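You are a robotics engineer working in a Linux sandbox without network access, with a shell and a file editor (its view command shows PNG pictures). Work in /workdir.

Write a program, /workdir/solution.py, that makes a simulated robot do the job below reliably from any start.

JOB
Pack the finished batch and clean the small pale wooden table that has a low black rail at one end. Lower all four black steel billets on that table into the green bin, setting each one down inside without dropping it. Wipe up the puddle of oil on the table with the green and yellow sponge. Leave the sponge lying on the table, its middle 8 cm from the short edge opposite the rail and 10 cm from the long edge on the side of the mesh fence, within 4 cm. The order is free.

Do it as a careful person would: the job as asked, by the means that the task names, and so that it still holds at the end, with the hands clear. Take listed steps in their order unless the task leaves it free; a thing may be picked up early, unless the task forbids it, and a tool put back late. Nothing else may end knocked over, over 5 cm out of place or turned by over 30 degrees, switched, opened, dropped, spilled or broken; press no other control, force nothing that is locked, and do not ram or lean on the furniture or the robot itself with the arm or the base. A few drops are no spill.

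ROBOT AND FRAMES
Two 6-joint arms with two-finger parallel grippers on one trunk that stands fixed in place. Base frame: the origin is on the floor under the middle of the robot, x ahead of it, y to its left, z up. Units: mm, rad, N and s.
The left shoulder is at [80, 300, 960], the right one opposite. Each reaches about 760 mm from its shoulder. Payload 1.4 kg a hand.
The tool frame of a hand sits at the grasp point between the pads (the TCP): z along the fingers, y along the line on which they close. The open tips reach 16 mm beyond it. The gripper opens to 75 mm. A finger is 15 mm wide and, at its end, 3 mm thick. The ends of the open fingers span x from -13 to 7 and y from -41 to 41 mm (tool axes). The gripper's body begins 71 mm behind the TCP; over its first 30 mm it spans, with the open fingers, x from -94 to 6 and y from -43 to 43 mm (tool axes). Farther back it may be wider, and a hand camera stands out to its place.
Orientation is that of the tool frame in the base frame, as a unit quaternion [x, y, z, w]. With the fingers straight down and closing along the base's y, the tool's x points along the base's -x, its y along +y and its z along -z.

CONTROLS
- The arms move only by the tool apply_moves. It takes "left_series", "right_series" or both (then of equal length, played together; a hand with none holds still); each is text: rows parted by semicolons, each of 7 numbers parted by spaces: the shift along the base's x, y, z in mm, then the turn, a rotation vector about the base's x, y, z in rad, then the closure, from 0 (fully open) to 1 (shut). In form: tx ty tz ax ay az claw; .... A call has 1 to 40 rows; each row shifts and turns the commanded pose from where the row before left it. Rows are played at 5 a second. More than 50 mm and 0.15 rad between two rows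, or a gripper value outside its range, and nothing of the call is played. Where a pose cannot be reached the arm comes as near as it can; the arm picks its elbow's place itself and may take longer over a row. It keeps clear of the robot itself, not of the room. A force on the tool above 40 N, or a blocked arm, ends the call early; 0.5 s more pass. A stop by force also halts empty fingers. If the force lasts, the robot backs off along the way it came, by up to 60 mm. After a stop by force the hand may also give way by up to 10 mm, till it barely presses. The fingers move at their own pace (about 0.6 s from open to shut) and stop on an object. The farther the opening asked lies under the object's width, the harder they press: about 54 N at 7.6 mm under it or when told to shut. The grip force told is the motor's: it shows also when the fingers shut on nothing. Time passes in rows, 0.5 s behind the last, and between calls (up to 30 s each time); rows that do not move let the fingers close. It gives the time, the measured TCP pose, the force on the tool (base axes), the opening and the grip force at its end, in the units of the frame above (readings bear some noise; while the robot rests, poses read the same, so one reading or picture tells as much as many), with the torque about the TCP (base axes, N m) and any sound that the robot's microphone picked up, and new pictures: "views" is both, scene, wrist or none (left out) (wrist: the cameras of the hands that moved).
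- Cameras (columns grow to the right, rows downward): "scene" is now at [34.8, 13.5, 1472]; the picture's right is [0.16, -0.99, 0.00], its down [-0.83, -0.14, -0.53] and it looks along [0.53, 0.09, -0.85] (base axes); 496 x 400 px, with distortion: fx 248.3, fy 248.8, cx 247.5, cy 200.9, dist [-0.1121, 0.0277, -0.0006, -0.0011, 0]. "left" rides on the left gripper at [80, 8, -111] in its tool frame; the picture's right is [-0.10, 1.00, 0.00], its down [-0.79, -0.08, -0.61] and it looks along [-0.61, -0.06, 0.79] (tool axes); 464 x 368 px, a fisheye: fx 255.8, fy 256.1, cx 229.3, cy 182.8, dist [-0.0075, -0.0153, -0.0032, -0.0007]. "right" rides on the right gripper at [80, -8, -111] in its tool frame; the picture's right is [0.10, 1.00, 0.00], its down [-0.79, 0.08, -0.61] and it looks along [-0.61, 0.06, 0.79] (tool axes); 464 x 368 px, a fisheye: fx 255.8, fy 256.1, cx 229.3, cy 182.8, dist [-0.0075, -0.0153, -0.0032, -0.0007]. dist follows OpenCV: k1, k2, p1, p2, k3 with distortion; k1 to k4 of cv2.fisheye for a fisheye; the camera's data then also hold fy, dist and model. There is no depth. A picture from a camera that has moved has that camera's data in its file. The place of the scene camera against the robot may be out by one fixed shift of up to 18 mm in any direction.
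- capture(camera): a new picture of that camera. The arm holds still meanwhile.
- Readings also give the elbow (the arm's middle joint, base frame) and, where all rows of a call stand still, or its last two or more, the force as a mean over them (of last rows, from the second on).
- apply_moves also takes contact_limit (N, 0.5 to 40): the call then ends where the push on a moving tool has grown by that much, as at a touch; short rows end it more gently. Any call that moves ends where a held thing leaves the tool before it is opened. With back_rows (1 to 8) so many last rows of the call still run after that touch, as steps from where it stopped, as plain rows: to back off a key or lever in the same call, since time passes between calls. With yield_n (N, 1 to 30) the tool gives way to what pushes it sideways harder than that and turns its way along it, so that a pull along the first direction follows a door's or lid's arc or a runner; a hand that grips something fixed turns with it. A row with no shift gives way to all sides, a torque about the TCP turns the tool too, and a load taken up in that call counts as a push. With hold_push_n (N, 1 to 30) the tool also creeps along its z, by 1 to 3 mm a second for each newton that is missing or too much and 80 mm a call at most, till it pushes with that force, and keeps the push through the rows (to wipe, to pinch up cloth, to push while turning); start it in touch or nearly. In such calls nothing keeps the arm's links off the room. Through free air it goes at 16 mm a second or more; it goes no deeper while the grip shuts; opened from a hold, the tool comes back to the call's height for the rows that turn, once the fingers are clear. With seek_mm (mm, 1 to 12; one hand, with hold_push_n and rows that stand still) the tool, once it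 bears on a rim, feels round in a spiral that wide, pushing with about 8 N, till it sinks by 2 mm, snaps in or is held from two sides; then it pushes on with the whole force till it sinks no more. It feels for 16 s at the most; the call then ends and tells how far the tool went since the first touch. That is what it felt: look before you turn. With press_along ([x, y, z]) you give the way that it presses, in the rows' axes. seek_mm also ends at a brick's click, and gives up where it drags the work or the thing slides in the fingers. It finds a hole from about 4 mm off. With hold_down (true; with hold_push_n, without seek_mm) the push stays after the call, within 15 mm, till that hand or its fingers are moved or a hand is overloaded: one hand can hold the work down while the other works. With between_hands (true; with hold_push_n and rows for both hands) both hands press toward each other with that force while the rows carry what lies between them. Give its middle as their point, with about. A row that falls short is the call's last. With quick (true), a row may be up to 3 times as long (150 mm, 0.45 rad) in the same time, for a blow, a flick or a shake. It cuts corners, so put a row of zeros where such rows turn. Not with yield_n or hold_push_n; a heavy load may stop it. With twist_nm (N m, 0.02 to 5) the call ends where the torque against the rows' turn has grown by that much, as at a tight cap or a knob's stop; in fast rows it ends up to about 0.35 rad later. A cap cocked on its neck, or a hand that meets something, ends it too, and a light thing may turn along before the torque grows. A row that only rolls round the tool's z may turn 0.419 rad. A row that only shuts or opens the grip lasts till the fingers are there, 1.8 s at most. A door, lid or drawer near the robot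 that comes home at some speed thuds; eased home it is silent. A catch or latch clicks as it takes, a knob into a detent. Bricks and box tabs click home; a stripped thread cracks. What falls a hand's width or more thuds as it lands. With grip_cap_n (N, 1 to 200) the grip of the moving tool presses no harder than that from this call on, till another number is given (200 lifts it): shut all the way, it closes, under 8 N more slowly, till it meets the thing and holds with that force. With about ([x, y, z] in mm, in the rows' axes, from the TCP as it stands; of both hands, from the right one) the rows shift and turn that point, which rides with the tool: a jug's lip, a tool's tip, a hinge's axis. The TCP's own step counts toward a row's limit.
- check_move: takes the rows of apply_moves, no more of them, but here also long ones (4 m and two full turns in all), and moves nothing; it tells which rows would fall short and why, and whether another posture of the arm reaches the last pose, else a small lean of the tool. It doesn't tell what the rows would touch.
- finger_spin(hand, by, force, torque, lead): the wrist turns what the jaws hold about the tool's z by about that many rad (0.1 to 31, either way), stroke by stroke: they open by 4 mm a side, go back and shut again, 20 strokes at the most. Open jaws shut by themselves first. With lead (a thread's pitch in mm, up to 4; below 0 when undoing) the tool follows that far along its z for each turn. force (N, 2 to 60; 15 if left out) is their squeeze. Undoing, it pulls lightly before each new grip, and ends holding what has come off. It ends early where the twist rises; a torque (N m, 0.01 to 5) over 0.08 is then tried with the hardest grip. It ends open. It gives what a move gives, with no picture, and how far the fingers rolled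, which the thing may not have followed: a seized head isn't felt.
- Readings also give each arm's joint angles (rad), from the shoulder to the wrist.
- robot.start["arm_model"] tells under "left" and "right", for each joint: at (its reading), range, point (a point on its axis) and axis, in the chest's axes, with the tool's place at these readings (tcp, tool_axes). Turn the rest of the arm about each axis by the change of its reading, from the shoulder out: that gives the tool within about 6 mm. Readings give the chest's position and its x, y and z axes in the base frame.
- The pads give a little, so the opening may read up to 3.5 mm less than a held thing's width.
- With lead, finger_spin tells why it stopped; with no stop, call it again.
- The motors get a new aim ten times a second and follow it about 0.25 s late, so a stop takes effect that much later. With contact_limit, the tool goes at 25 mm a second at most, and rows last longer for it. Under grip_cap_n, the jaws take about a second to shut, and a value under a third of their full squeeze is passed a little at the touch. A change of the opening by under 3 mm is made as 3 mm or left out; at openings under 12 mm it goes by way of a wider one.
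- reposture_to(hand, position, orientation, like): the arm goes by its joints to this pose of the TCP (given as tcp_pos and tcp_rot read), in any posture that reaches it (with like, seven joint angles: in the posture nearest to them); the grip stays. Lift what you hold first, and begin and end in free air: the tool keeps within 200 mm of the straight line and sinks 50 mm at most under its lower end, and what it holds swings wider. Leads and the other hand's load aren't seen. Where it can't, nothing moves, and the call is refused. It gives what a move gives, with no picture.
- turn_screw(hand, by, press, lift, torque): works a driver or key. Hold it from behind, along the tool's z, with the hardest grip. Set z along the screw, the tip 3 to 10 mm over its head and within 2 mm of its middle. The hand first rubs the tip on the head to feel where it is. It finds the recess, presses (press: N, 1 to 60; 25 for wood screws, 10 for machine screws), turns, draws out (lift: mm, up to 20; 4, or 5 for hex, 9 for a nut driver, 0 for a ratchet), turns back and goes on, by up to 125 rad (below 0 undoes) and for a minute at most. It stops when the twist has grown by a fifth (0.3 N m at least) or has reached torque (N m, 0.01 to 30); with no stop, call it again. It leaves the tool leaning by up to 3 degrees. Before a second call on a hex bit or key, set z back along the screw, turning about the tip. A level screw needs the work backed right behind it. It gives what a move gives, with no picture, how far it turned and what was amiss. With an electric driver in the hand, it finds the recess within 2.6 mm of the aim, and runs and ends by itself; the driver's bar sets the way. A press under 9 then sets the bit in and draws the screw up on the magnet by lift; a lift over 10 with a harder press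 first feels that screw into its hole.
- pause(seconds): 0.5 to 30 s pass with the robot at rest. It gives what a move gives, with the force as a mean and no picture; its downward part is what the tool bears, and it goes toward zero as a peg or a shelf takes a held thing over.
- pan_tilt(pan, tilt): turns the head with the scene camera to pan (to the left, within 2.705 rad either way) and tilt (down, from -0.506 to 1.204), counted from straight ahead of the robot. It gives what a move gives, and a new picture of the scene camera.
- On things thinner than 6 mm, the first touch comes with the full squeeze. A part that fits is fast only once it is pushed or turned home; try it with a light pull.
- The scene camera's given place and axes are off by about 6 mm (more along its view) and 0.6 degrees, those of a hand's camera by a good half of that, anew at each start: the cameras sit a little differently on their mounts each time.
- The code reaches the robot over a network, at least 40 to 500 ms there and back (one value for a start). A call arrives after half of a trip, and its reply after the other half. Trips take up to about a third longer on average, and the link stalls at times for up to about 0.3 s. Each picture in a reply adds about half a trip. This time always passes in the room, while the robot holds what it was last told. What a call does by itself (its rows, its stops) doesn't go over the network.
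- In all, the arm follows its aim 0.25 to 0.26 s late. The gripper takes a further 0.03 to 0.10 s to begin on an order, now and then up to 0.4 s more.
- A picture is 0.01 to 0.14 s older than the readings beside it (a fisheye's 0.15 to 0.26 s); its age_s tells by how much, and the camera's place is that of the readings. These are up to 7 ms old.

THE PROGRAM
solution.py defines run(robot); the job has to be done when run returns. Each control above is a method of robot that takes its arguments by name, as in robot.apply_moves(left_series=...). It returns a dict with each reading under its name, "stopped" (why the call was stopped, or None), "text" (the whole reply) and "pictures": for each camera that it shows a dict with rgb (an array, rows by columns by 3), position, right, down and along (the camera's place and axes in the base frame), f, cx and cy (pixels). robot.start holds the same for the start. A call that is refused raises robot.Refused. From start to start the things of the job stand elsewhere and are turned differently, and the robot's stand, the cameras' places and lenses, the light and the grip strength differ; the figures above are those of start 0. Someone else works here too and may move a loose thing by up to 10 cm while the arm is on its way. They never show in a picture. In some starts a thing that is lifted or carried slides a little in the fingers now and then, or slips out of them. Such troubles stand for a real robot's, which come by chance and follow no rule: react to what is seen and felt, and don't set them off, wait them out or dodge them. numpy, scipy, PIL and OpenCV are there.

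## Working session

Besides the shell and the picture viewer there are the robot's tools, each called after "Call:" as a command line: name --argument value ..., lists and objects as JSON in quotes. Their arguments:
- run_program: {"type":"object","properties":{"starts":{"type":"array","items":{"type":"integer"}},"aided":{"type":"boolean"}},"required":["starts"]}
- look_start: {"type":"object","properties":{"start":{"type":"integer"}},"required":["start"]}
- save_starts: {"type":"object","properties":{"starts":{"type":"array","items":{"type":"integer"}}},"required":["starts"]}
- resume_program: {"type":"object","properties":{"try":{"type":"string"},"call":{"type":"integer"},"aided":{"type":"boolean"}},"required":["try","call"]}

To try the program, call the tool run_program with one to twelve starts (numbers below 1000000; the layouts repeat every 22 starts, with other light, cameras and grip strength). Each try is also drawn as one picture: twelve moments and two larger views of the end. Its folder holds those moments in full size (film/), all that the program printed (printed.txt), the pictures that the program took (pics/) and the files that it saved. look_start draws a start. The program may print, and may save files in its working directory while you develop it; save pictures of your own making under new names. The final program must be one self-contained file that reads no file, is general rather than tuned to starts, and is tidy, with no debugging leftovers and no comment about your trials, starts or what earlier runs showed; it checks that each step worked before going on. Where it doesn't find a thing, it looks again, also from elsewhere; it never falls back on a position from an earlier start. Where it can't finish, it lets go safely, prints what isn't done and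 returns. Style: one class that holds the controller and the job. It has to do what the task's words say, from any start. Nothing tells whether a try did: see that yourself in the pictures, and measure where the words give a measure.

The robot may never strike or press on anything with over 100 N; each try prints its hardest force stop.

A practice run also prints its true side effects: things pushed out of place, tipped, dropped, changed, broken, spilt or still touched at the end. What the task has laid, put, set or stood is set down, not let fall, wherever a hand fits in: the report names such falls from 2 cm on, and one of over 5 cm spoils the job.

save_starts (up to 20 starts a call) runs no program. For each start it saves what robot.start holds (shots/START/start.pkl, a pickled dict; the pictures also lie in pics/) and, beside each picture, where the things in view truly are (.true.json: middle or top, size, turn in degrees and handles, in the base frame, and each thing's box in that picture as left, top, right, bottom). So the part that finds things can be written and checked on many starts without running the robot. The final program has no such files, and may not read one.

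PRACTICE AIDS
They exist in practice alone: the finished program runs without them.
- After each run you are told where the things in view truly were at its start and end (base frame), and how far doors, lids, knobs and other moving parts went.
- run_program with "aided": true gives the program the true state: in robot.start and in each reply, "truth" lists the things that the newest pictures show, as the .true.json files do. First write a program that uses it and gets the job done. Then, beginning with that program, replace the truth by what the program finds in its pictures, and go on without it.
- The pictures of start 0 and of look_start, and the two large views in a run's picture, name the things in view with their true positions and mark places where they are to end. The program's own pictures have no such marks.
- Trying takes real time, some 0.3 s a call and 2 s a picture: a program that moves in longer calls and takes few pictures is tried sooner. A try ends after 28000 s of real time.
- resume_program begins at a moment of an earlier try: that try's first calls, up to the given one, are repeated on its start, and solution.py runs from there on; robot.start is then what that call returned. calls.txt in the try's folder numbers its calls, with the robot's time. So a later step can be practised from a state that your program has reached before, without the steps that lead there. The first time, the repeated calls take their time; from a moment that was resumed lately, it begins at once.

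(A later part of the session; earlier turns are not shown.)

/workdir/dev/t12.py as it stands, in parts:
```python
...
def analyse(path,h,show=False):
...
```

Call:
run_program --starts '[0,3,4]'

```text
start 0: the program ran to its end; ended at 117 s after 59 calls; force stops 0; side effects: sponge was laid on the spill, not wiped over it; picture: runs/009_start0/film.png
truly, at the start (base frame, mm): ground steel billet middle [319.0, -117.0, 736.0], turned 90.0 degrees; pass bin middle [530.0, 80.0, 782.0], turned 90.0 degrees; ground steel billet middle [321.0, -41.0, 736.0], turned 90.0 degrees; ground steel billet middle [316.0, 36.0, 736.0], turned 90.0 degrees; ground steel billet middle [306.0, 143.0, 736.0], turned 90.0 degrees; sponge middle [460.0, -110.0, 736.0]; billet table top [455.0, -12.0, 720.0], turned 90.0 degrees; short T-handle hex key middle [631.0, -458.0, 902.0], turned 125.0 degrees; bent T-handle hex key middle [687.0, -460.0, 872.0], turned 110.0 degrees; crumpled white rag middle [608.0, -525.0, 1040.0], its own corners [[645.0, -573.0, 1012.0], [654.0, -511.0, 1016.0], [584.0, -498.0, 1012.0], [573.0, -541.0, 1018.0]], 43% lying open; spare clamp jaw middle [581.0, -472.0, 1141.0], turned 88.0 degrees; long T-handle hex key middle [759.0, -453.0, 827.0], turned 102.0 degrees; spare clamp jaw middle [611.0, -515.0, 1156.0], turned 98.0 degrees
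truly, at the end (base frame, mm): ground steel billet middle [319.0, -117.0, 736.0], turned 90.0 degrees; pass bin middle [530.0, 80.0, 782.0], turned 90.0 degrees; ground steel billet middle [321.0, -41.0, 736.0], turned 90.0 degrees; ground steel billet middle [316.0, 36.0, 736.0], turned 90.0 degrees; ground steel billet middle [306.0, 143.0, 736.0], turned 90.0 degrees; sponge middle [460.0, -110.0, 736.0]; billet table top [455.0, -12.0, 720.0], turned 90.0 degrees; short T-handle hex key middle [631.0, -458.0, 902.0], turned 125.0 degrees; spare clamp jaw middle [581.0, -472.0, 1141.0], turned 88.0 degrees; flared steel billet middle [815.0, -130.0, 738.0], turned -173.0 degrees; crumpled white rag middle [608.0, -525.0, 1040.0], its own corners [[645.0, -573.0, 1012.0], [654.0, -511.0, 1016.0], [584.0, -498.0, 1012.0], [573.0, -541.0, 1018.0]], 43% lying open; bent T-handle hex key middle [687.0, -460.0, 872.0], turned 110.0 degrees; spare clamp jaw middle [611.0, -515.0, 1156.0], turned 98.0 degrees; raw steel billet middle [942.0, -33.0, 740.0], turned 88.0 degrees; raw steel billet middle [948.0, -77.0, 740.0], turned 91.0 degrees; raw billet tray middle [945.0, -85.0, 728.0], turned 90.0 degrees

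start 3: the program ran to its end; ended at 100 s after 59 calls; force stops 0; side effects: sponge was laid on the spill, not wiped over it; picture: runs/009_start3/film.png
truly, at the start (base frame, mm): ground steel billet middle [319.0, -117.0, 736.0], turned 90.0 degrees; pass bin middle [530.0, 80.0, 782.0], turned 90.0 degrees; ground steel billet middle [321.0, -41.0, 736.0], turned 90.0 degrees; ground steel billet middle [316.0, 36.0, 736.0], turned 90.0 degrees; ground steel billet middle [306.0, 143.0, 736.0], turned 90.0 degrees; sponge middle [460.0, -110.0, 736.0]; billet table top [455.0, -12.0, 720.0], turned 90.0 degrees; short T-handle hex key middle [631.0, -458.0, 902.0], turned 125.0 degrees; bent T-handle hex key middle [687.0, -460.0, 872.0], turned 110.0 degrees; crumpled white rag middle [608.0, -525.0, 1040.0], its own corners [[645.0, -573.0, 1012.0], [654.0, -511.0, 1016.0], [584.0, -498.0, 1012.0], [573.0, -541.0, 1018.0]], 43% lying open; spare clamp jaw middle [581.0, -472.0, 1141.0], turned 88.0 degrees; long T-handle hex key middle [759.0, -453.0, 827.0], turned 102.0 degrees; spare clamp jaw middle [611.0, -515.0, 1156.0], turned 98.0 degrees; spare clamp jaw middle [592.0, -560.0, 1152.0], turned 125.0 degrees
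truly, at the end (base frame, mm): ground steel billet middle [319.0, -117.0, 736.0], turned 90.0 degrees; pass bin middle [530.0, 80.0, 782.0], turned 90.0 degrees; ground steel billet middle [321.0, -41.0, 736.0], turned 90.0 degrees; ground steel billet middle [316.0, 36.0, 736.0], turned 90.0 degrees; ground steel billet middle [306.0, 143.0, 736.0], turned 90.0 degrees; sponge middle [460.0, -110.0, 736.0]; billet table top [455.0, -12.0, 720.0], turned 90.0 degrees; short T-handle hex key middle [631.0, -458.0, 902.0], turned 125.0 degrees; spare clamp jaw middle [581.0, -472.0, 1141.0], turned 88.0 degrees; crumpled white rag middle [608.0, -525.0, 1040.0], its own corners [[645.0, -573.0, 1012.0], [654.0, -511.0, 1016.0], [584.0, -498.0, 1012.0], [573.0, -541.0, 1018.0]], 43% lying open; flared steel billet middle [815.0, -130.0, 738.0], turned -173.0 degrees; bent T-handle hex key middle [687.0, -460.0, 872.0], turned 110.0 degrees; spare clamp jaw middle [611.0, -515.0, 1156.0], turned 98.0 degrees; spare clamp jaw middle [592.0, -560.0, 1152.0], turned 125.0 degrees; raw steel billet middle [942.0, -33.0, 740.0], turned 88.0 degrees; raw steel billet middle [948.0, -77.0, 740.0], turned 91.0 degrees

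start 4: the program ran to its end; ended at 96 s after 59 calls; force stops 0; side effects: sponge was laid on the spill, not wiped over it; picture: runs/009_start4/film.png
truly, at the start (base frame, mm): ground steel billet middle [319.0, -117.0, 736.0], turned 90.0 degrees; pass bin middle [530.0, 80.0, 782.0], turned 90.0 degrees; ground steel billet middle [321.0, -41.0, 736.0], turned 90.0 degrees; ground steel billet middle [316.0, 36.0, 736.0], turned 90.0 degrees; ground steel billet middle [306.0, 143.0, 736.0], turned 90.0 degrees; sponge middle [460.0, -110.0, 736.0]; billet table top [455.0, -12.0, 720.0], turned 90.0 degrees; short T-handle hex key middle [631.0, -458.0, 902.0], turned 125.0 degrees; bent T-handle hex key middle [687.0, -460.0, 872.0], turned 110.0 degrees; crumpled white rag middle [608.0, -525.0, 1040.0], its own corners [[645.0, -573.0, 1012.0], [654.0, -511.0, 1016.0], [584.0, -498.0, 1012.0], [573.0, -541.0, 1018.0]], 43% lying open; spare clamp jaw middle [581.0, -472.0, 1141.0], turned 88.0 degrees; long T-handle hex key middle [759.0, -453.0, 827.0], turned 102.0 degrees; spare clamp jaw middle [611.0, -515.0, 1156.0], turned 98.0 degrees; spare clamp jaw middle [592.0, -560.0, 1152.0], turned 125.0 degrees
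truly, at the end (base frame, mm): ground steel billet middle [319.0, -117.0, 736.0], turned 90.0 degrees; pass bin middle [530.0, 80.0, 782.0], turned 90.0 degrees; ground steel billet middle [321.0, -41.0, 736.0], turned 90.0 degrees; ground steel billet middle [316.0, 36.0, 736.0], turned 90.0 degrees; ground steel billet middle [306.0, 143.0, 736.0], turned 90.0 degrees; sponge middle [460.0, -110.0, 736.0]; billet table top [455.0, -12.0, 720.0], turned 90.0 degrees; short T-handle hex key middle [631.0, -458.0, 902.0], turned 125.0 degrees; spare clamp jaw middle [581.0, -472.0, 1141.0], turned 88.0 degrees; crumpled white rag middle [608.0, -525.0, 1040.0], its own corners [[645.0, -573.0, 1012.0], [654.0, -511.0, 1016.0], [584.0, -498.0, 1012.0], [573.0, -541.0, 1018.0]], 43% lying open; flared steel billet middle [815.0, -130.0, 738.0], turned -173.0 degrees; bent T-handle hex key middle [687.0, -460.0, 872.0], turned 110.0 degrees; spare clamp jaw middle [611.0, -515.0, 1156.0], turned 98.0 degrees; spare clamp jaw middle [592.0, -560.0, 1152.0], turned 125.0 degrees; raw steel billet middle [942.0, -33.0, 740.0], turned 88.0 degrees; raw steel billet middle [948.0, -77.0, 740.0], turned 91.0 degrees
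```

```bash
cd /workdir && cat > dev/t14.py <<'EOF'
exec(open('/workdir/dev/t12.py').read().split("if __name__")[0])
import matplotlib; matplotlib.use('Agg')
EOF
python -c "import matplotlib" 2>&1; cat > dev/t14.py <<'EOF'
exec(open('/workdir/dev/t12.py').read().split("if __name__")[0])
np.set_printoptions(precision=0,suppress=True,linewidth=190)
D=[analyse(f'runs/009_start{s}/log.pkl','left') for s in (0,3,4)]
f=lambda v:' '.join('%4d'%round(x*1000) for x in v)
for i in list(range(1,20))+list(range(39,58)):
    print(i,'dq',f(D[0][2][i]),' | ',' | '.join(f(d[0][i]) for d in D))
for lag,tau,dq,q in D:
    print([(round(1000*lag[dq[:,j]>.004,j].mean()),round(1000*lag[dq[:,j]>.004,j].std()),round(1000*lag[dq[:,j]<-.004,j].mean()),round(1000*lag[dq[:,j]<-.004,j].std())) for j in range(6)])
EOF
python dev/t14.py
```

```text
Traceback (most recent call last):
  File "<string>", line 1, in <module>
    import matplotlib
ModuleNotFoundError: No module named 'matplotlib'
1 dq  765  108 -494  209  132  747  |     3    9   -8    3    6    9 |    6    4   -4    0   10    9 |    4    9   -9    2    9    4
2 dq    1    2  320 -314    0   16  |     3    8    5   -3    8    1 |    2    2    5   -5    6    6 |    5   13    1   -1   11    4
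3 dq    2   12  111 -124    4   -2  |     3   12    2    0    6   -3 |    1   10    8   -8    3    3 |    5   11    9   -7    7    1
4 dq    0   16   21  -28    0   -5  |     3    8    7   -5    3   -3 |   -1   12    3   -3   -2   -4 |    3   13    4   -2    6    1
5 dq   -2  -16 -445  464    0   -2  |     5    7   -8    2    4    1 |    2   10  -14    8   -2    0 |    2    8  -11    6    3   -1
6 dq    2   -3  315 -309   -2    2  |     4   -4    3   -7    0   -1 |    2   -5   12  -11   -3    2 |    3   -7    5   -5    3   -1
7 dq    0    0  104 -125    2    0  |     2    2    6   -4    1    0 |    0   -1    3   -5   -4    0 |    2   -1    6   -8    1    0
8 dq    0    0   -8   29   -2    0  |     1    3  -14    8   -1    0 |   -2   -5  -12    9   -6    1 |    0   -6  -14    5    1    1
9 dq    0    0  -41   34    2    0  |     0   -2  -10    2   -2    1 |    0  -10   -8    5   -5    2 |    1   -9   -4   -1    0    1
10 dq    0    0   41  -56   -2    2  |     1    4    2   -2   -3    2 |    0   -5    9  -10   -4    3 |    0   -4    3   -4    1    0
11 dq    0    3   22  -25    0    0  |     0   11    5   -2   -4   -2 |    1    7    2   -3    0    4 |    0    7   -1    2    0    1
12 dq  -16   -2   35  -12    0  -18  |    -4  -10    3   -2   -6   -6 |   -4  -16    9  -10   -3   -5 |   -7   -8    1    0   -4   -6
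13 dq   -8  -10   12   -3    0   -7  |    -4  -10    2   -2   -6   -6 |   -4  -12    6   -5   -6   -4 |   -4   -9    2    1   -3   -3
14 dq    3    0    0    0    0    0  |     1   -1  -10    2   -5    2 |    0   -3   -8    0   -5    2 |    0   -1   -8    3   -4    5
15 dq   16   10  -29    5    0   18  |     5   16  -14    8   -1    5 |    3   12  -12    6   -1    5 |    3   14  -15   10   -1    7
16 dq   -5   32  -40    8    0   -6  |    -6   11  -12    9   -5   -6 |   -3   12  -11    8   -4   -4 |   -6   12  -14   10   -2   -4
17 dq   -9    8  -14    2    0   -7  |    -4   13  -13    9   -6   -6 |   -3   12  -11    5   -4   -2 |   -5   12  -15   11   -5   -5
18 dq    2    0    0    0    0    0  |     0    2    2    6   -5    0 |    1    1    4    2   -3    2 |   -1    2   -1    8   -4    3
19 dq   14  -13   36    0    0   14  |     4  -14    5   -3   -2    5 |    5  -13    6   -5    0    8 |    4  -13    6    1    0    7
39 dq  -33  -19 -344  -82  103  -99  |    -3    0  -14   -2    9   -2 |   -1  -15    6   -6    6   -2 |   -4   -7  -17    2    9   -2
40 dq   -7  127   -5  -30   12    7  |    -4   25  -26   10    5    4 |   -2    7   10   -3    7    5 |   -4   16  -12    3    5    2
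41 dq    0   18  129 -107    2    7  |    -2   16  -18    8    7    7 |   -2    0   -2   -1    5   10 |   -4   13   -2   -1    1    4
42 dq    0    2   48  -36    0    1  |    -2   -6    3   -7    4    8 |   -1  -18    8   -8    2    4 |   -5    9    2   -3   -4    5
43 dq    2 -133 -182  173    0   -3  |    -2   -1  -19    7    0   -4 |   -2  -22   13  -12   -4   -1 |   -3   -7  -17    8   -4   -4
44 dq   -2  110   19  -34   -2   -2  |    -1   15  -18    8    2   -1 |   -1    7    3   -2    0    6 |    0   10   -6    1   -1    3
45 dq    2   19  108  -92    0    9  |    -1    8   -8   -2    2   -1 |    0    3   10   -6    6    6 |   -1   26  -23   16   -2    4
46 dq    0    4  -47   35    2   -2  |    -3   18  -24   12    1   -5 |    0   11    6    1    6    3 |   -1   -7   18  -13   -1    2
47 dq   -2   17  -63   43   -2    0  |    -4   19  -14    8    0   -5 |   -1   21  -25   17    6    3 |    0  -27   21  -15   -2    2
48 dq    0   -9  131  -90    0    0  |    -2    0  -26   14    2   -4 |   -1  -20   19  -15    5    4 |    1   -6  -19    1    1   -1
49 dq    0   -3   -3    0    2   -2  |    -1  -24    8  -16    2   -4 |   -1  -23   14  -13    2    1 |    1    6   -2   -9    1   -2
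50 dq  -14  -44   71  -44   -2  -13  |    -5  -10   -8   -1   -5   -4 |   -5  -21   10  -11   -7   -2 |   -5  -20   19  -14   -4   -7
51 dq   -7  -16   30  -16   -2   -6  |    -5   -7  -15    4   -6   -6 |   -4  -22   10   -9   -7   -1 |   -4  -26   24  -17   -5   -8
52 dq    3   -1  -14    6    0    0  |     0    4  -19    7   -3   -1 |    0   -4   -7    5   -3    6 |   -1  -16    6   -9   -3   -2
53 dq   14   14  -56   24    0   11  |     3   27  -30   19    2    3 |    2    9    2    4    3    9 |    3    3   12   -8    5    4
54 dq   -3   89 -166   75    0    0  |    -2   37  -54   35    1   -1 |   -1   14  -23   11    0    2 |   -2    3   20   -7    2   -4
55 dq   -2   33  -61   26    0   -2  |    -3   10   -3    0   -3   -5 |   -3   10    1    0   -1    1 |   -3    6  -13    4    0   -7
56 dq    0  -25   95  -43    0    0  |     0  -10   -8    0    0   -1 |   -3  -27   19  -24   -1    2 |   -1    0  -19    7    0   -6
57 dq    5  -80  150  -69    0    2  |     3  -11   -5   -1    4    3 |    2  -20   21  -14    2    8 |    3  -15   -2    0    4    2
[(3, 1, -4, 1), (15, 8, -8, 7), (-2, 8, -16, 12), (8, 8, -1, 5), (5, 3, -5, 1), (4, 3, -5, 2)]
[(2, 2, -2, 2), (6, 10, -12, 9), (6, 8, -7, 9), (15, 28, -7, 5), (6, 3, -2, 3), (6, 2, -2, 2)]
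[(2, 2, -4, 3), (11, 7, -8, 12), (0, 11, -6, 11), (1, 7, -1, 7), (7, 3, -1, 3), (4, 2, -5, 3)]
```

```bash
cd /workdir && ls -la . src dev && cat src/a_geometry.py
```

```text
.:
total 80
drwxr-xr-x  9 agent agent  4096 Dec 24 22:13 .
drwxr-xr-x 22 root  root   4096 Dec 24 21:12 ..
drwxr-xr-x  2 agent agent  4096 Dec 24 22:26 __pycache__
drwxr-xr-x  2 agent agent  4096 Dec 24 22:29 dev
drwxr-xr-x  2 agent agent  4096 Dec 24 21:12 pics
drwxr-xr-x 13 agent agent  4096 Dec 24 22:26 runs
drwxr-xr-x 42 agent agent  4096 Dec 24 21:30 shots
-rw-r--r--  1 agent agent 40320 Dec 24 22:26 solution.py
drwxr-xr-x  2 agent agent  4096 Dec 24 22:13 src
drwxr-xr-x  3 agent agent  4096 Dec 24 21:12 start0

dev:
total 5392
drwxr-xr-x 2 agent agent    4096 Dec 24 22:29 .
drwxr-xr-x 9 agent agent    4096 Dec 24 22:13 ..
-rwxr-xr-x 1 agent agent     132 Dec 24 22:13 build.sh
-rw-r--r-- 1 agent agent    2250 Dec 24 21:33 cam.py
-rw-r--r-- 1 agent agent    2437 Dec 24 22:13 e1.py
-rw-r--r-- 1 agent agent     706 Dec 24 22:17 e2.py
-rw-r--r-- 1 agent agent    1186 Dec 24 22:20 e3.py
-rw-r--r-- 1 agent agent     596 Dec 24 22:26 e4.py
-rw-r--r-- 1 agent agent    1989 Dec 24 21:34 explore_base.py
-rw-r--r-- 1 agent agent    3344 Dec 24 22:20 hooks.py
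-rw-r--r-- 1 agent agent    1472 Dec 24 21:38 kin.py
-rw-r--r-- 1 agent agent    1235 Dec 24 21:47 lib.py
-rw-r--r-- 1 agent agent 3148097 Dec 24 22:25 m0.png
-rw-r--r-- 1 agent agent 2257955 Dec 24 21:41 m1.png
-rw-r--r-- 1 agent agent     760 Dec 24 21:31 mont.py
-rw-r--r-- 1 agent agent     721 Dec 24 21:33 t1.py
-rw-r--r-- 1 agent agent    1146 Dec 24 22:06 t10.py
-rw-r--r-- 1 agent agent    1572 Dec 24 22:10 t11.py
-rw-r--r-- 1 agent agent    1259 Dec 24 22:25 t12.py
-rw-r--r-- 1 agent agent     994 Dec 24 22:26 t13.py
-rw-r--r-- 1 agent agent     575 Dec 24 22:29 t14.py
-rw-r--r-- 1 agent agent    1269 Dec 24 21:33 t2.py
-rw-r--r-- 1 agent agent     709 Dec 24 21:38 t3.py
-rw-r--r-- 1 agent agent    1168 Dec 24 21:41 t4.py
-rw-r--r-- 1 agent agent     990 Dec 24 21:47 t5.py
-rw-r--r-- 1 agent agent    3975 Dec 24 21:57 t6.py
-rw-r--r-- 1 agent agent    2675 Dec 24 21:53 t7.py
-rw-r--r-- 1 agent agent     832 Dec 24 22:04 t8.py
-rw-r--r-- 1 agent agent    3125 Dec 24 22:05 t9.py

src:
total 52
drwxr-xr-x 2 agent agent  4096 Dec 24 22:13 .
drwxr-xr-x 9 agent agent  4096 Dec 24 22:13 ..
-rw-r--r-- 1 agent agent  7311 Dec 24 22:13 a_geometry.py
-rw-r--r-- 1 agent agent 15036 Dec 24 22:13 b_vision.py
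-rw-r--r-- 1 agent agent  4201 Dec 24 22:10 c_arm.py
-rw-r--r-- 1 agent agent  9832 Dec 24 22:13 d_job.py
from copy import copy
from itertools import combinations, product
from types import SimpleNamespace as Record

import cv2
import numpy as np
from scipy.linalg import block_diag
from scipy.spatial import ConvexHull
from scipy.spatial.transform import Rotation

# Sizes in mm.  The table's frame: origin at the corner of its top that lies opposite the rail
# and on the fence's side, x toward the rail, y away from the fence, z up.  A thing's frame:
# origin in the middle of its foot, x along its length (the bin's toward its low wall).
TABLE = np.array([475.0, 348.5])
TABLE_HEIGHT = 720.0
BIN_INSIDE, BIN_FLOOR, BIN_RIM = np.array([109.0, 67.0]), 5.0, 124.6
SIZES = {"billet": np.array([98.0, 32.2, 32.6]), "sponge": np.array([93.6, 64.0, 30.0])}
SPONGE_GOAL = np.array([80.0, 100.0])
FULL_OPENING = 75.0
PAD_MIDDLE = (-2.0, 0.0, 7.0)
GRIP_HEIGHT = {"billet": 17.0, "sponge": 20.0}
ELBOW, EASY_POSTURE = 2, np.array([0.0, 0.6, 1.4, 0.9, 1.57, 0.0])
# An arm's bias: what its six joints read too little (rad), then a shift of the whole arm.
BIAS_DOUBT = np.diag(np.square([0.03] * 6 + [12.0] * 3))
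NOTHING, PALE, DARK, GREEN, YELLOW, SHEEN = range(6)
# How far (pixels) outlines are sought in each round of a fit.
NARROW, MEDIUM, WIDE = (6, 4, 3, 3), (16, 10, 6, 4, 3, 3), (40, 25, 14, 8, 4, 3, 3)
STEADY = np.zeros((6, 6))
SCENE_DOUBT = np.diag(np.square([15, 15, 15, 0.02, 0.02, 0.05]))
TRAVEL_HEIGHT = 180.0


# ---------------------------------------------------------------- frames and solids

def frame(place=(0, 0, 0), turn=(0, 0, 0)):
    """A 4 x 4 pose from a place and a rotation vector or matrix."""
    pose = np.eye(4)
    turn = np.array(turn, float)
    pose[:3, :3] = turn if turn.ndim == 2 else Rotation.from_rotvec(turn).as_matrix()
    pose[:3, 3] = place
    return pose


def flat(x, y, yaw, z=0.0):
    return frame((x, y, z), (0, 0, yaw))


def yaw_of(pose):
    return np.arctan2(pose[1, 0], pose[0, 0])


def carry(pose, points):
    return np.asarray(points, float) @ pose[:3, :3].T + pose[:3, 3]


def inverse(pose):
    return frame(-pose[:3, :3].T @ pose[:3, 3], pose[:3, :3].T)


def gap(start, goal):
    """Shift and rotation vector, in the outer frame, that take one pose to another."""
    turn = Rotation.from_matrix(goal[:3, :3] @ start[:3, :3].T).as_rotvec()
    return np.r_[goal[:3, 3] - start[:3, 3], turn]


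def nudged(pose, step):
    """The opposite of gap."""
    return frame(pose[:3, 3] + step[:3], Rotation.from_rotvec(step[3:]).as_matrix() @ pose[:3, :3])


def unit(vectors):
    return vectors / (np.linalg.norm(vectors, axis=-1, keepdims=True) + 1e-12)


def solid(corners, colour, spacing=4.0):
    """A convex solid: its faces, and points along its edges with the two faces that meet there."""
    corners = np.array(corners, float)
    faces = np.unique(ConvexHull(corners).equations.round(5), axis=0)
    on_face = abs(corners @ faces[:, :3].T + faces[:, 3]) < 0.05
    rows = []
    for a, b in combinations(range(len(faces)), 2):
        ends = corners[on_face[:, a] & on_face[:, b]]
        if len(ends) == 2:
            count = max(1, round(np.linalg.norm(ends[1] - ends[0]) / spacing))
            step = (ends[1] - ends[0]) / count
            rows += [(ends[0] + (k + 0.5) * step, step, faces[a, :3], faces[b, :3])
                     for k in range(count)]
    return Record(corners=corners, faces=faces, edges=np.array(rows), colour=colour)


def box(xs, ys, zs, colour):
    return solid(list(product(xs, ys, zs)), colour)


def rounded(half_a, half_b, radius):
    """The outline of a rectangle with rounded corners."""
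    return [(sa * (half_a - radius + radius * np.cos(t)), sb * (half_b - radius + radius * np.sin(t)))
            for sa, sb, t in product((-1, 1), (-1, 1), np.radians([11, 45, 79]))]


def bin_solids():
    x, y = BIN_INSIDE
    parts = [box((-x, x), (-y, y), (BIN_FLOOR - 0.1, BIN_FLOOR), SHEEN)]
    walls = [[(-113.4, 70.3, 0), (-x, 70.3, 0), (-114.6, 75, BIN_RIM), (-x, 75, BIN_RIM)],
             [(x, 70.3, 0), (112.3, 70.3, 0), (113, 70.3, 68.4), (117, 70.3, 68.4)]]
    parts += [solid([(a, side * b, c) for a, b, c in wall for side in (-1, 1)], GREEN) for wall in walls]
    flank = [*product((-113.4, 112.3), (y, 70.3), [0]), *product((-114.6, 117), (71, 75), [BIN_RIM])]
    flange = [*product((110.7, 114.2), (62.4, 71.7), [60]), *product((113, 116.5), (64.7, 74), [BIN_RIM])]
    return parts + [solid(np.multiply(part, (1, side, 1)), GREEN)
                    for part in (flank, flange) for side in (-1, 1)]


def finger_solids(opening):
    """The two fingers in the tool's frame, from sections (z, back, front, thickness)."""
    sections = [(15, -3.2, 5.5, 3), (10.9, -9.3, 5.6, 3.7), (-10.7, -24.8, 6.1, 6.9), (-60, -95, 7.1, 26.1)]
    return [solid([(x, side * (opening / 2 + y), z) for z, back, front, thickness in part
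                   for x in (back, front) for y in (0, thickness)], DARK, 2.5)
            for side in (-1, 1) for part in (sections[:3], sections[2:])]


SHAPES = {
    "table": [box((0, TABLE[0]), (0, TABLE[1]), (-0.5, 0), PALE),
              box((TABLE[0], TABLE[0] + 12), (0, TABLE[1]), (-0.5, 20), DARK)],
    "bin": bin_solids(),
    "billet": [solid([(end, k * a, 16.5 + k * b) for a, b in rounded(16.05, 16.05, 5.7)
                      for end, k in ((-49.3, 0.61), (-37.6, 1), (46.9, 1))], DARK)],
    "sponge": [solid([(a, b, z) for a, b in rounded(46.8, 32, 7.5) for z in heights], colour)
               for heights, colour in (((0, 25), YELLOW), ((25, 30), GREEN))],
    "fingers": finger_solids(FULL_OPENING),
}
# The rest of a hand in the tool's frame: body, motor, wrist, the camera's stalk, the camera.
HAND = [box((-94, 7), (-43, 43), (-101, -60), DARK), box((-74, -14), (-30, 30), (-170, -101), DARK),
        box((-90, 5), (-45, 45), (-240, -170), DARK), box((-14, 70), (-15, 15), (-127, -118), DARK),
        solid([(x, y, z) for x, z in ((100, -122), (84, -102), (64, -118), (80, -138)) for y in (-22, 22)], DARK)]


def thing(kind, pose, doubt=(8.0, 8.0, 0.1), free=(0, 1, 5), held=False):
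    """A thing with its pose, the three ways in which that may be off, and their covariance."""
    return Record(kind=kind, solids=SHAPES[kind], pose=pose, free=list(free), held=held,
                  doubt=np.diag(np.square(doubt)), shown=0.0, seen=0.0)


def displace(item, step):
    """Moves a thing by a step in its three free ways."""
    twist = np.zeros(6)
    twist[item.free] = step
    item.pose = item.pose @ frame(twist[:3], twist[3:])


def cast(things, origin, rays):
    """Where rays first meet the things: distance, number of the thing (or -1) and colour."""
    depth = np.full(len(rays), np.inf)
    owner = np.full(len(rays), -1)
    colour = np.full(len(rays), NOTHING)
    for number, item in enumerate(things):
        start, way = carry(inverse(item.pose), origin), rays @ item.pose[:3, :3]
        for part in item.solids:
            slope = way @ part.faces[:, :3].T + 1e-12
            reach = -(part.faces[:, :3] @ start + part.faces[:, 3]) / slope
            enter = np.where(slope < 0, reach, -np.inf).max(1)
            hit = (enter < np.where(slope > 0, reach, np.inf).min(1)) & (enter > 0) & (enter < depth)
            depth[hit], owner[hit], colour[hit] = enter[hit], number, part.colour
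    return depth, owner, colour
```

```bash
cd /workdir && cat src/b_vision.py
```

```text
# ---------------------------------------------------------------- pictures

def camera_pose(picture):
    axes = np.array([picture["right"], picture["down"], picture["along"]], float).T
    return frame(picture["position"], Rotation.from_matrix(axes).as_matrix())


def to_pixels(lens, local):
    """Pixels of points given in the camera's frame."""
    x, y, z = np.moveaxis(local, -1, 0)
    k = lens["dist"]
    if lens["model"] == "fisheye":
        r = np.hypot(x, y) + 1e-9
        t = np.minimum(np.arctan2(r, z), 1.5)
        scale = t * np.polyval([k[3], k[2], k[1], k[0], 1], t * t) / r
        a, b = x * scale, y * scale
    else:
        x, y = x / np.maximum(z, 1e-6), y / np.maximum(z, 1e-6)
        r2 = x * x + y * y
        scale = np.polyval([k[4], k[1], k[0], 1], np.minimum(r2, 3.0))
        a = x * scale + 2 * k[2] * x * y + k[3] * (r2 + 2 * x * x)
        b = y * scale + 2 * k[3] * x * y + k[2] * (r2 + 2 * y * y)
    return np.stack([lens["f"] * a + lens["cx"], lens["fy"] * b + lens["cy"]], -1)


def project(view, points):
    return to_pixels(view.lens, carry(inverse(view.pose), points))


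def sample(image, pixels):
    """The image at these pixels (any leading shape); zero outside it."""
    shape = pixels.shape[:-1]
    spots = np.clip(pixels.reshape(-1, 2), -1e4, 1e4).astype(np.float32)
    spots = np.pad(spots, ((0, -len(spots) % 512 + 512), (0, 0))).reshape(-1, 512, 2)
    values = cv2.remap(image, spots, None, cv2.INTER_LINEAR)
    return values.reshape(-1, *image.shape[2:])[:int(np.prod(shape))].reshape(shape + image.shape[2:])


def make_view(picture, pose):
    """A picture with the camera's pose and a mask of the pixels that can be used."""
    rgb = picture["rgb"].astype(np.float32)
    rows, columns = np.indices(rgb.shape[:2])
    clear = np.ones(rgb.shape[:2], np.float32)
    if picture["model"] == "fisheye":
        clear[np.hypot(columns - picture["cx"], rows - picture["cy"]) > 0.98 * picture["f"]] = 0
    return Record(lens=picture, rgb=rgb, pose=pose, clear=clear)


def ramp(values, low, high):
    return np.clip((values - low) / (high - low), 0, 1)


def sort_colours(view, pixels):
    """Balances the view on the bright ones among these pixels and rates each pixel's colour."""
    probes = sample(view.rgb, pixels)[sample(view.clear, pixels) > 0.99]
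    if len(probes) < 20:
        probes = view.rgb.reshape(-1, 3)
    paleness = probes.min(1)
    low, high = np.percentile(paleness, [60, 95])
    white = np.median(probes[(paleness >= low) & (paleness <= high)], axis=0) + 1
    red, green, blue = np.moveaxis(view.rgb / white, -1, 0)
    light = (red + green + blue) / 3
    view.tones = {PALE: light, DARK: -light, SHEEN: 2 * (red + blue),
                  GREEN: 3 * (green - red), YELLOW: 2 * (red - blue)}
    smooth = {key: cv2.GaussianBlur(tone, (0, 0), 0.7) for key, tone in view.tones.items()}
    greenness = ramp(smooth[GREEN] / (smooth[PALE] + 0.1), 0.12, 0.42)
    yellowness = ramp(smooth[YELLOW] / (smooth[PALE] + 0.1), 0.35, 0.75) * (1 - greenness)
    grey = (1 - greenness) * (1 - yellowness)
    pale = ramp(smooth[PALE], 0.42, 0.62)
    view.maps = {PALE: grey * pale, DARK: grey * (1 - pale), GREEN: greenness, YELLOW: yellowness,
                 SHEEN: np.zeros_like(grey)}


def outlines(view, things):
    """Points of the things' outlines that should show as a change of colour in this view."""
    origin = view.pose[:3, 3]
    parts = [(number, part.colour, part.edges @ item.pose[:3, :3].T, item.pose[:3, 3])
             for number, item in enumerate(things) for part in item.solids]
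    owner = np.concatenate([np.full(len(edges), number) for number, _, edges, _ in parts])
    inner = np.concatenate([np.full(len(edges), colour) for _, colour, edges, _ in parts])
    point = np.concatenate([edges[:, 0] + place for _, _, edges, place in parts])
    step, first, second = np.concatenate([edges[:, 1:] for _, _, edges, _ in parts]).transpose(1, 0, 2)
    sight = point - origin
    pixel = project(view, point)
    keep = ((sight * first).sum(1) * (sight * second).sum(1) < 0) & (sample(view.clear, pixel) > 0.99)
    owner, inner, point, step, sight, pixel = (a[keep] for a in (owner, inner, point, step, sight, pixel))
    outward = unit(np.cross(step, sight))
    outward *= np.sign((outward * (first + second)[keep]).sum(1))[:, None]
    distance = np.linalg.norm(sight, axis=1)
    depth_in, owner_in, colour_in = cast(things, origin, unit(unit(sight) - 0.003 * outward))
    depth_out, _, outer = cast(things, origin, unit(unit(sight) + 0.008 * outward))
    keep = (owner_in == owner) & (colour_in == inner) & (outer != inner) & (depth_out > distance - 8)
    keep &= ~((inner == GREEN) & (outer == SHEEN)) & ~((inner == DARK) & (outer == NOTHING))
    along = project(view, point + step) - pixel
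    normal = unit(along)[:, ::-1] * (1, -1)
    normal *= np.sign((normal * (project(view, point + outward) - pixel)).sum(1))[:, None]
    weight = np.minimum(np.linalg.norm(along, axis=1) / 4, 1)
    return Record(owner=owner[keep], inner=inner[keep], outer=outer[keep], point=point[keep],
                  pixel=pixel[keep], normal=normal[keep], weight=weight[keep])


def match(view, edge, window):
    """How far along its normal each outline point finds its change of colour (nan: nowhere)."""
    fine = window <= 4
    pitch, width = (0.5, 3) if fine else (1.0, 3)
    offsets = np.arange(-window / pitch - width, window / pitch + width + 1) * pitch
    line = edge.pixel[:, None] + offsets[:, None] * edge.normal[:, None]
    aside = edge.normal[:, None, ::-1] * (1.2, -1.2)
    profile = np.zeros(line.shape[:2], np.float32)
    crease = (edge.inner == SHEEN) & (edge.outer == GREEN)
    inner, outer = (np.where((side == SHEEN) & ~crease, GREEN, side) for side in (edge.inner, edge.outer))
    for colour in (DARK, PALE, YELLOW, GREEN, SHEEN):
        sign = (inner == colour) * 1.0 - (outer == colour)
        rows = sign != 0
        image = (view.tones if fine else view.maps)[colour]
        profile[rows] = sign[rows, None] * np.mean(
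            [sample(image, line[rows] + k * aside[rows]) for k in (-1, 0, 1)], axis=0)
    kernel = np.r_[np.ones(width), 0, -np.ones(width)][None] / width
    change = cv2.filter2D(profile, -1, kernel)
    change *= cv2.erode(sample(view.clear, line), np.ones_like(kernel, np.uint8)) > 0.99
    change, offsets = change[:, width:-width], offsets[width:-width]
    best = (change * np.exp(-(offsets / (3 * window if fine else window)) ** 2)).argmax(1)
    inside = (best > 0) & (best < len(offsets) - 1)
    best = np.clip(best, 1, len(offsets) - 2)
    before, peak, after = (change[np.arange(len(best)), best + k] for k in (-1, 0, 1))
    between = np.clip(0.5 * (after - before) / np.maximum(2 * peak - before - after, 1e-6), -1, 1)
    return np.where(inside & (peak > (0.1 if fine else 0.3)), offsets[best] + between * pitch, np.nan)


def align(view, things, camera_doubt, windows, start=None):
    """Fits copies of the camera and of the things to the outlines in the view.

    The unknowns are six for the camera and three for each thing; start is a first step in them.
    Each copy tells how much outline it should show, and which share of that was seen."""
    view, things = copy(view), [copy(item) for item in things]
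    doubt = block_diag(camera_doubt, *(item.doubt for item in things))
    stiffness = normal_matrix = np.linalg.inv(doubt + 1e-10 * np.eye(len(doubt)))
    spans = [slice(6 + 3 * number, 9 + 3 * number) for number in range(len(things))]
    moved = np.zeros(len(doubt))

    def advance(step):
        moved[:] += step
        before, view.pose = view.pose, nudged(view.pose, step[:6])
        for item, span in zip(things, spans):
            displace(item, step[span])
            if item.held:
                item.pose = view.pose @ inverse(before) @ item.pose

    if start is not None:
        advance(np.linalg.cholesky(doubt + 1e-12 * np.eye(len(doubt))) @ start)
    for window in windows:
        edge = outlines(view, things)
        miss = match(view, edge, window) if len(edge.point) else np.zeros(0)
        found = ~np.isnan(miss)
        for number, item in enumerate(things):
            weight = edge.weight * (edge.owner == number)
            item.shown = weight.sum()
            item.seen = weight[found & (abs(miss) < 1.5)].sum() / (item.shown + 1e-6)
        if not found.any():
            continue
        point, pixel, normal, owner, weight, miss = (
            column[found] for column in (edge.point, edge.pixel, edge.normal, edge.owner, edge.weight, miss))
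        slope = np.stack([((project(view, point + 0.1 * axis) - pixel) * normal).sum(1) / 0.1
                          for axis in np.eye(3)], 1)
        jacobian = np.zeros((len(point), len(doubt)))
        jacobian[:, :6] = -np.c_[slope, np.cross(point - view.pose[:3, 3], slope)]
        for number, item in enumerate(things):
            rows = owner == number
            local = slope[rows] @ item.pose[:3, :3]
            twist = np.c_[local, np.cross(carry(inverse(item.pose), point[rows]), local)]
            jacobian[rows, spans[number]] = twist[:, item.free]
            if item.held:
                jacobian[rows, :6] = 0
        scale = max(0.6, window / 5)
        step = np.zeros(len(doubt))
        for softness in (3, 2, 1, 1, 1):
            trust = weight / (1 + ((miss - jacobian @ step) / (softness * scale)) ** 2) / (2 * scale) ** 2
            normal_matrix = stiffness + jacobian.T @ (trust[:, None] * jacobian)
            step = np.linalg.solve(normal_matrix, jacobian.T @ (trust * miss) - stiffness @ moved)
        advance(step)
    doubt = np.linalg.inv(normal_matrix)
    for item, span in zip(things, spans):
        item.doubt = doubt[span, span]
    matched = sum(item.shown * item.seen for item in things)
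    return Record(view=view, things=things, camera_doubt=doubt[:6, :6],
                  seen=matched / (sum(item.shown for item in things) + 1e-6),
                  merit=matched - moved @ stiffness @ moved)


def best_alignment(view, things, camera_doubt):
    """Aligns with ever wider windows, and then from scattered starts, until the fit is good."""
    scatter = np.random.default_rng(0).normal(size=(10, 6 + 3 * len(things)))
    attempts = [(NARROW, None), (MEDIUM, None), (WIDE, None)] + [(MEDIUM, start) for start in scatter]
    fits = []
    for windows, start in attempts:
        fits.append(align(view, things, camera_doubt, windows, start))
        best = max(fits, key=lambda fit: fit.merit)
        if len(fits) > 1 and best.seen > 0.85:
            break
    return best


def cover(view, placed, margin):
    """A mask of the pixels that these (solids, pose) pairs hide, grown by a margin."""
    mask = np.zeros(view.clear.shape, np.uint8)
    for solids, pose in placed:
        for part in solids:
            pixels = project(view, carry(pose, np.r_[part.corners, part.edges[:, 0]]))
            cv2.fillConvexPoly(mask, cv2.convexHull(np.clip(pixels, -2000, 2000).round().astype(np.int32)), 1)
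    return cv2.dilate(mask, cv2.getStructuringElement(cv2.MORPH_ELLIPSE, (2 * margin + 1,) * 2))


def from_above(view, image, xs, ys, height):
    """The image as it lies on a level plane, on a grid of xs by ys."""
    return sample(image, project(view, np.stack(np.broadcast_arrays(xs[:, None], ys, height), -1)))


def best_place(layers, xs, ys, yaws):
    """Score and pose at which rectangles cover the most evidence.

    Each layer is (evidence on the grid of xs by ys, x span, y span, weight)."""
    pitch = xs[1] - xs[0]
    reach = int(max(np.hypot(max(map(abs, a)), max(map(abs, b))) for _, a, b, _ in layers) / pitch) + 1
    dx, dy = np.mgrid[-reach:reach + 1, -reach:reach + 1] * pitch
    scores = np.zeros((len(yaws), len(xs), len(ys)))
    for score, yaw in zip(scores, yaws):
        own = dx * np.cos(yaw) + dy * np.sin(yaw), dy * np.cos(yaw) - dx * np.sin(yaw)
        for evidence, *spans, weight in layers:
            kernel = np.prod([ramp(np.minimum(at - low, high - at), -pitch / 2, pitch / 2)
                              for at, (low, high) in zip(own, spans)], axis=0)
            score += weight * cv2.filter2D(evidence, -1, kernel / kernel.sum(), borderType=cv2.BORDER_CONSTANT)
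    turn, row, column = np.unravel_index(scores.argmax(), scores.shape)
    return scores.max(), flat(xs[row], ys[column], yaws[turn])


def find_table(view):
    """The likeliest pose of the table in a view whose pose is in the base frame."""
    xs, ys = np.arange(0, 1200, 10.0), np.arange(-800, 800, 10.0)
    bright = from_above(view, (1 - 2 * view.maps[DARK]) * view.clear, xs, ys, TABLE_HEIGHT)
    green = from_above(view, view.maps[GREEN], xs, ys, TABLE_HEIGHT)
    x, y = TABLE / 2
    layers = [(bright + green, (-x, x), (-y, y), 1), (bright, (-x - 40, -x), (-y, y), -0.25),
              (bright, (-x, x), (y, y + 40), -0.25), (bright, (-x, x), (-y - 40, -y), -0.25)]
    _, middle = best_place(layers, xs, ys, np.radians(np.arange(-80, 81, 4)))
    return middle @ frame((-x, -y, TABLE_HEIGHT))


def find_thing(view, kind, others):
    """Score (-1 to 1) and pose of the likeliest thing of this kind on the table, besides the others."""
    xs, ys = (np.arange(-60, size + 60, 4.0) for size in TABLE)
    on_table = np.outer(abs(xs - TABLE[0] / 2) < TABLE[0] / 2, abs(ys - TABLE[1] / 2) < TABLE[1] / 2)
    colour = view.maps[DARK] if kind == "billet" else view.maps[GREEN] + view.maps[YELLOW]
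    evidence = ((2 * colour - 1) * view.clear).astype(np.float32)
    for item in others:
        if item.kind != "table":
            hidden = cover(view, [(item.solids, item.pose)], 1) > 0
            alike = (item.kind == "billet") == (kind == "billet")
            evidence[hidden] = 0 if alike else np.maximum(evidence[hidden], 0)
    x, y, z = (114, 71, 66) if kind == "bin" else SIZES[kind] / (2, 2, 1) - 2
    foot, top = (from_above(view, evidence, xs, ys, height) for height in (2, z))
    foot = np.where(on_table, foot, np.float32(-0.5))
    layers = [(foot, (-x, x), (-y, y), 0.5), (top, (-x, x), (-y, y), 0.5)]
    return best_place(layers, xs, ys, np.radians(np.arange(-90, 90, 6)))


def discover(view, kind, others):
    """A thing of this kind that the view shows besides the others, or None."""
    score, pose = find_thing(view, kind, others)
    if score < 0.4:
        return None
    poses = [pose, pose @ flat(0, 0, np.pi)]
    if kind == "sponge":
        poses[1] = pose @ frame((0, 0, SIZES[kind][2]), (np.pi, 0, 0))
    if kind == "billet" and any(lies_in(pose, item) for item in others if item.kind == "bin"):
        poses = [frame((0, 0, BIN_FLOOR)) @ pose for pose in poses]
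    found = max((align(view, others + [thing(kind, pose)], STEADY, MEDIUM).things[-1] for pose in poses),
                key=lambda item: item.shown * (item.seen - 0.5))
    return found if found.seen > 0.6 and found.shown > 10 else None


def lies_in(pose, container):
    return bool((abs(carry(inverse(container.pose), pose[:3, 3])[:2]) < BIN_INSIDE).all())
```

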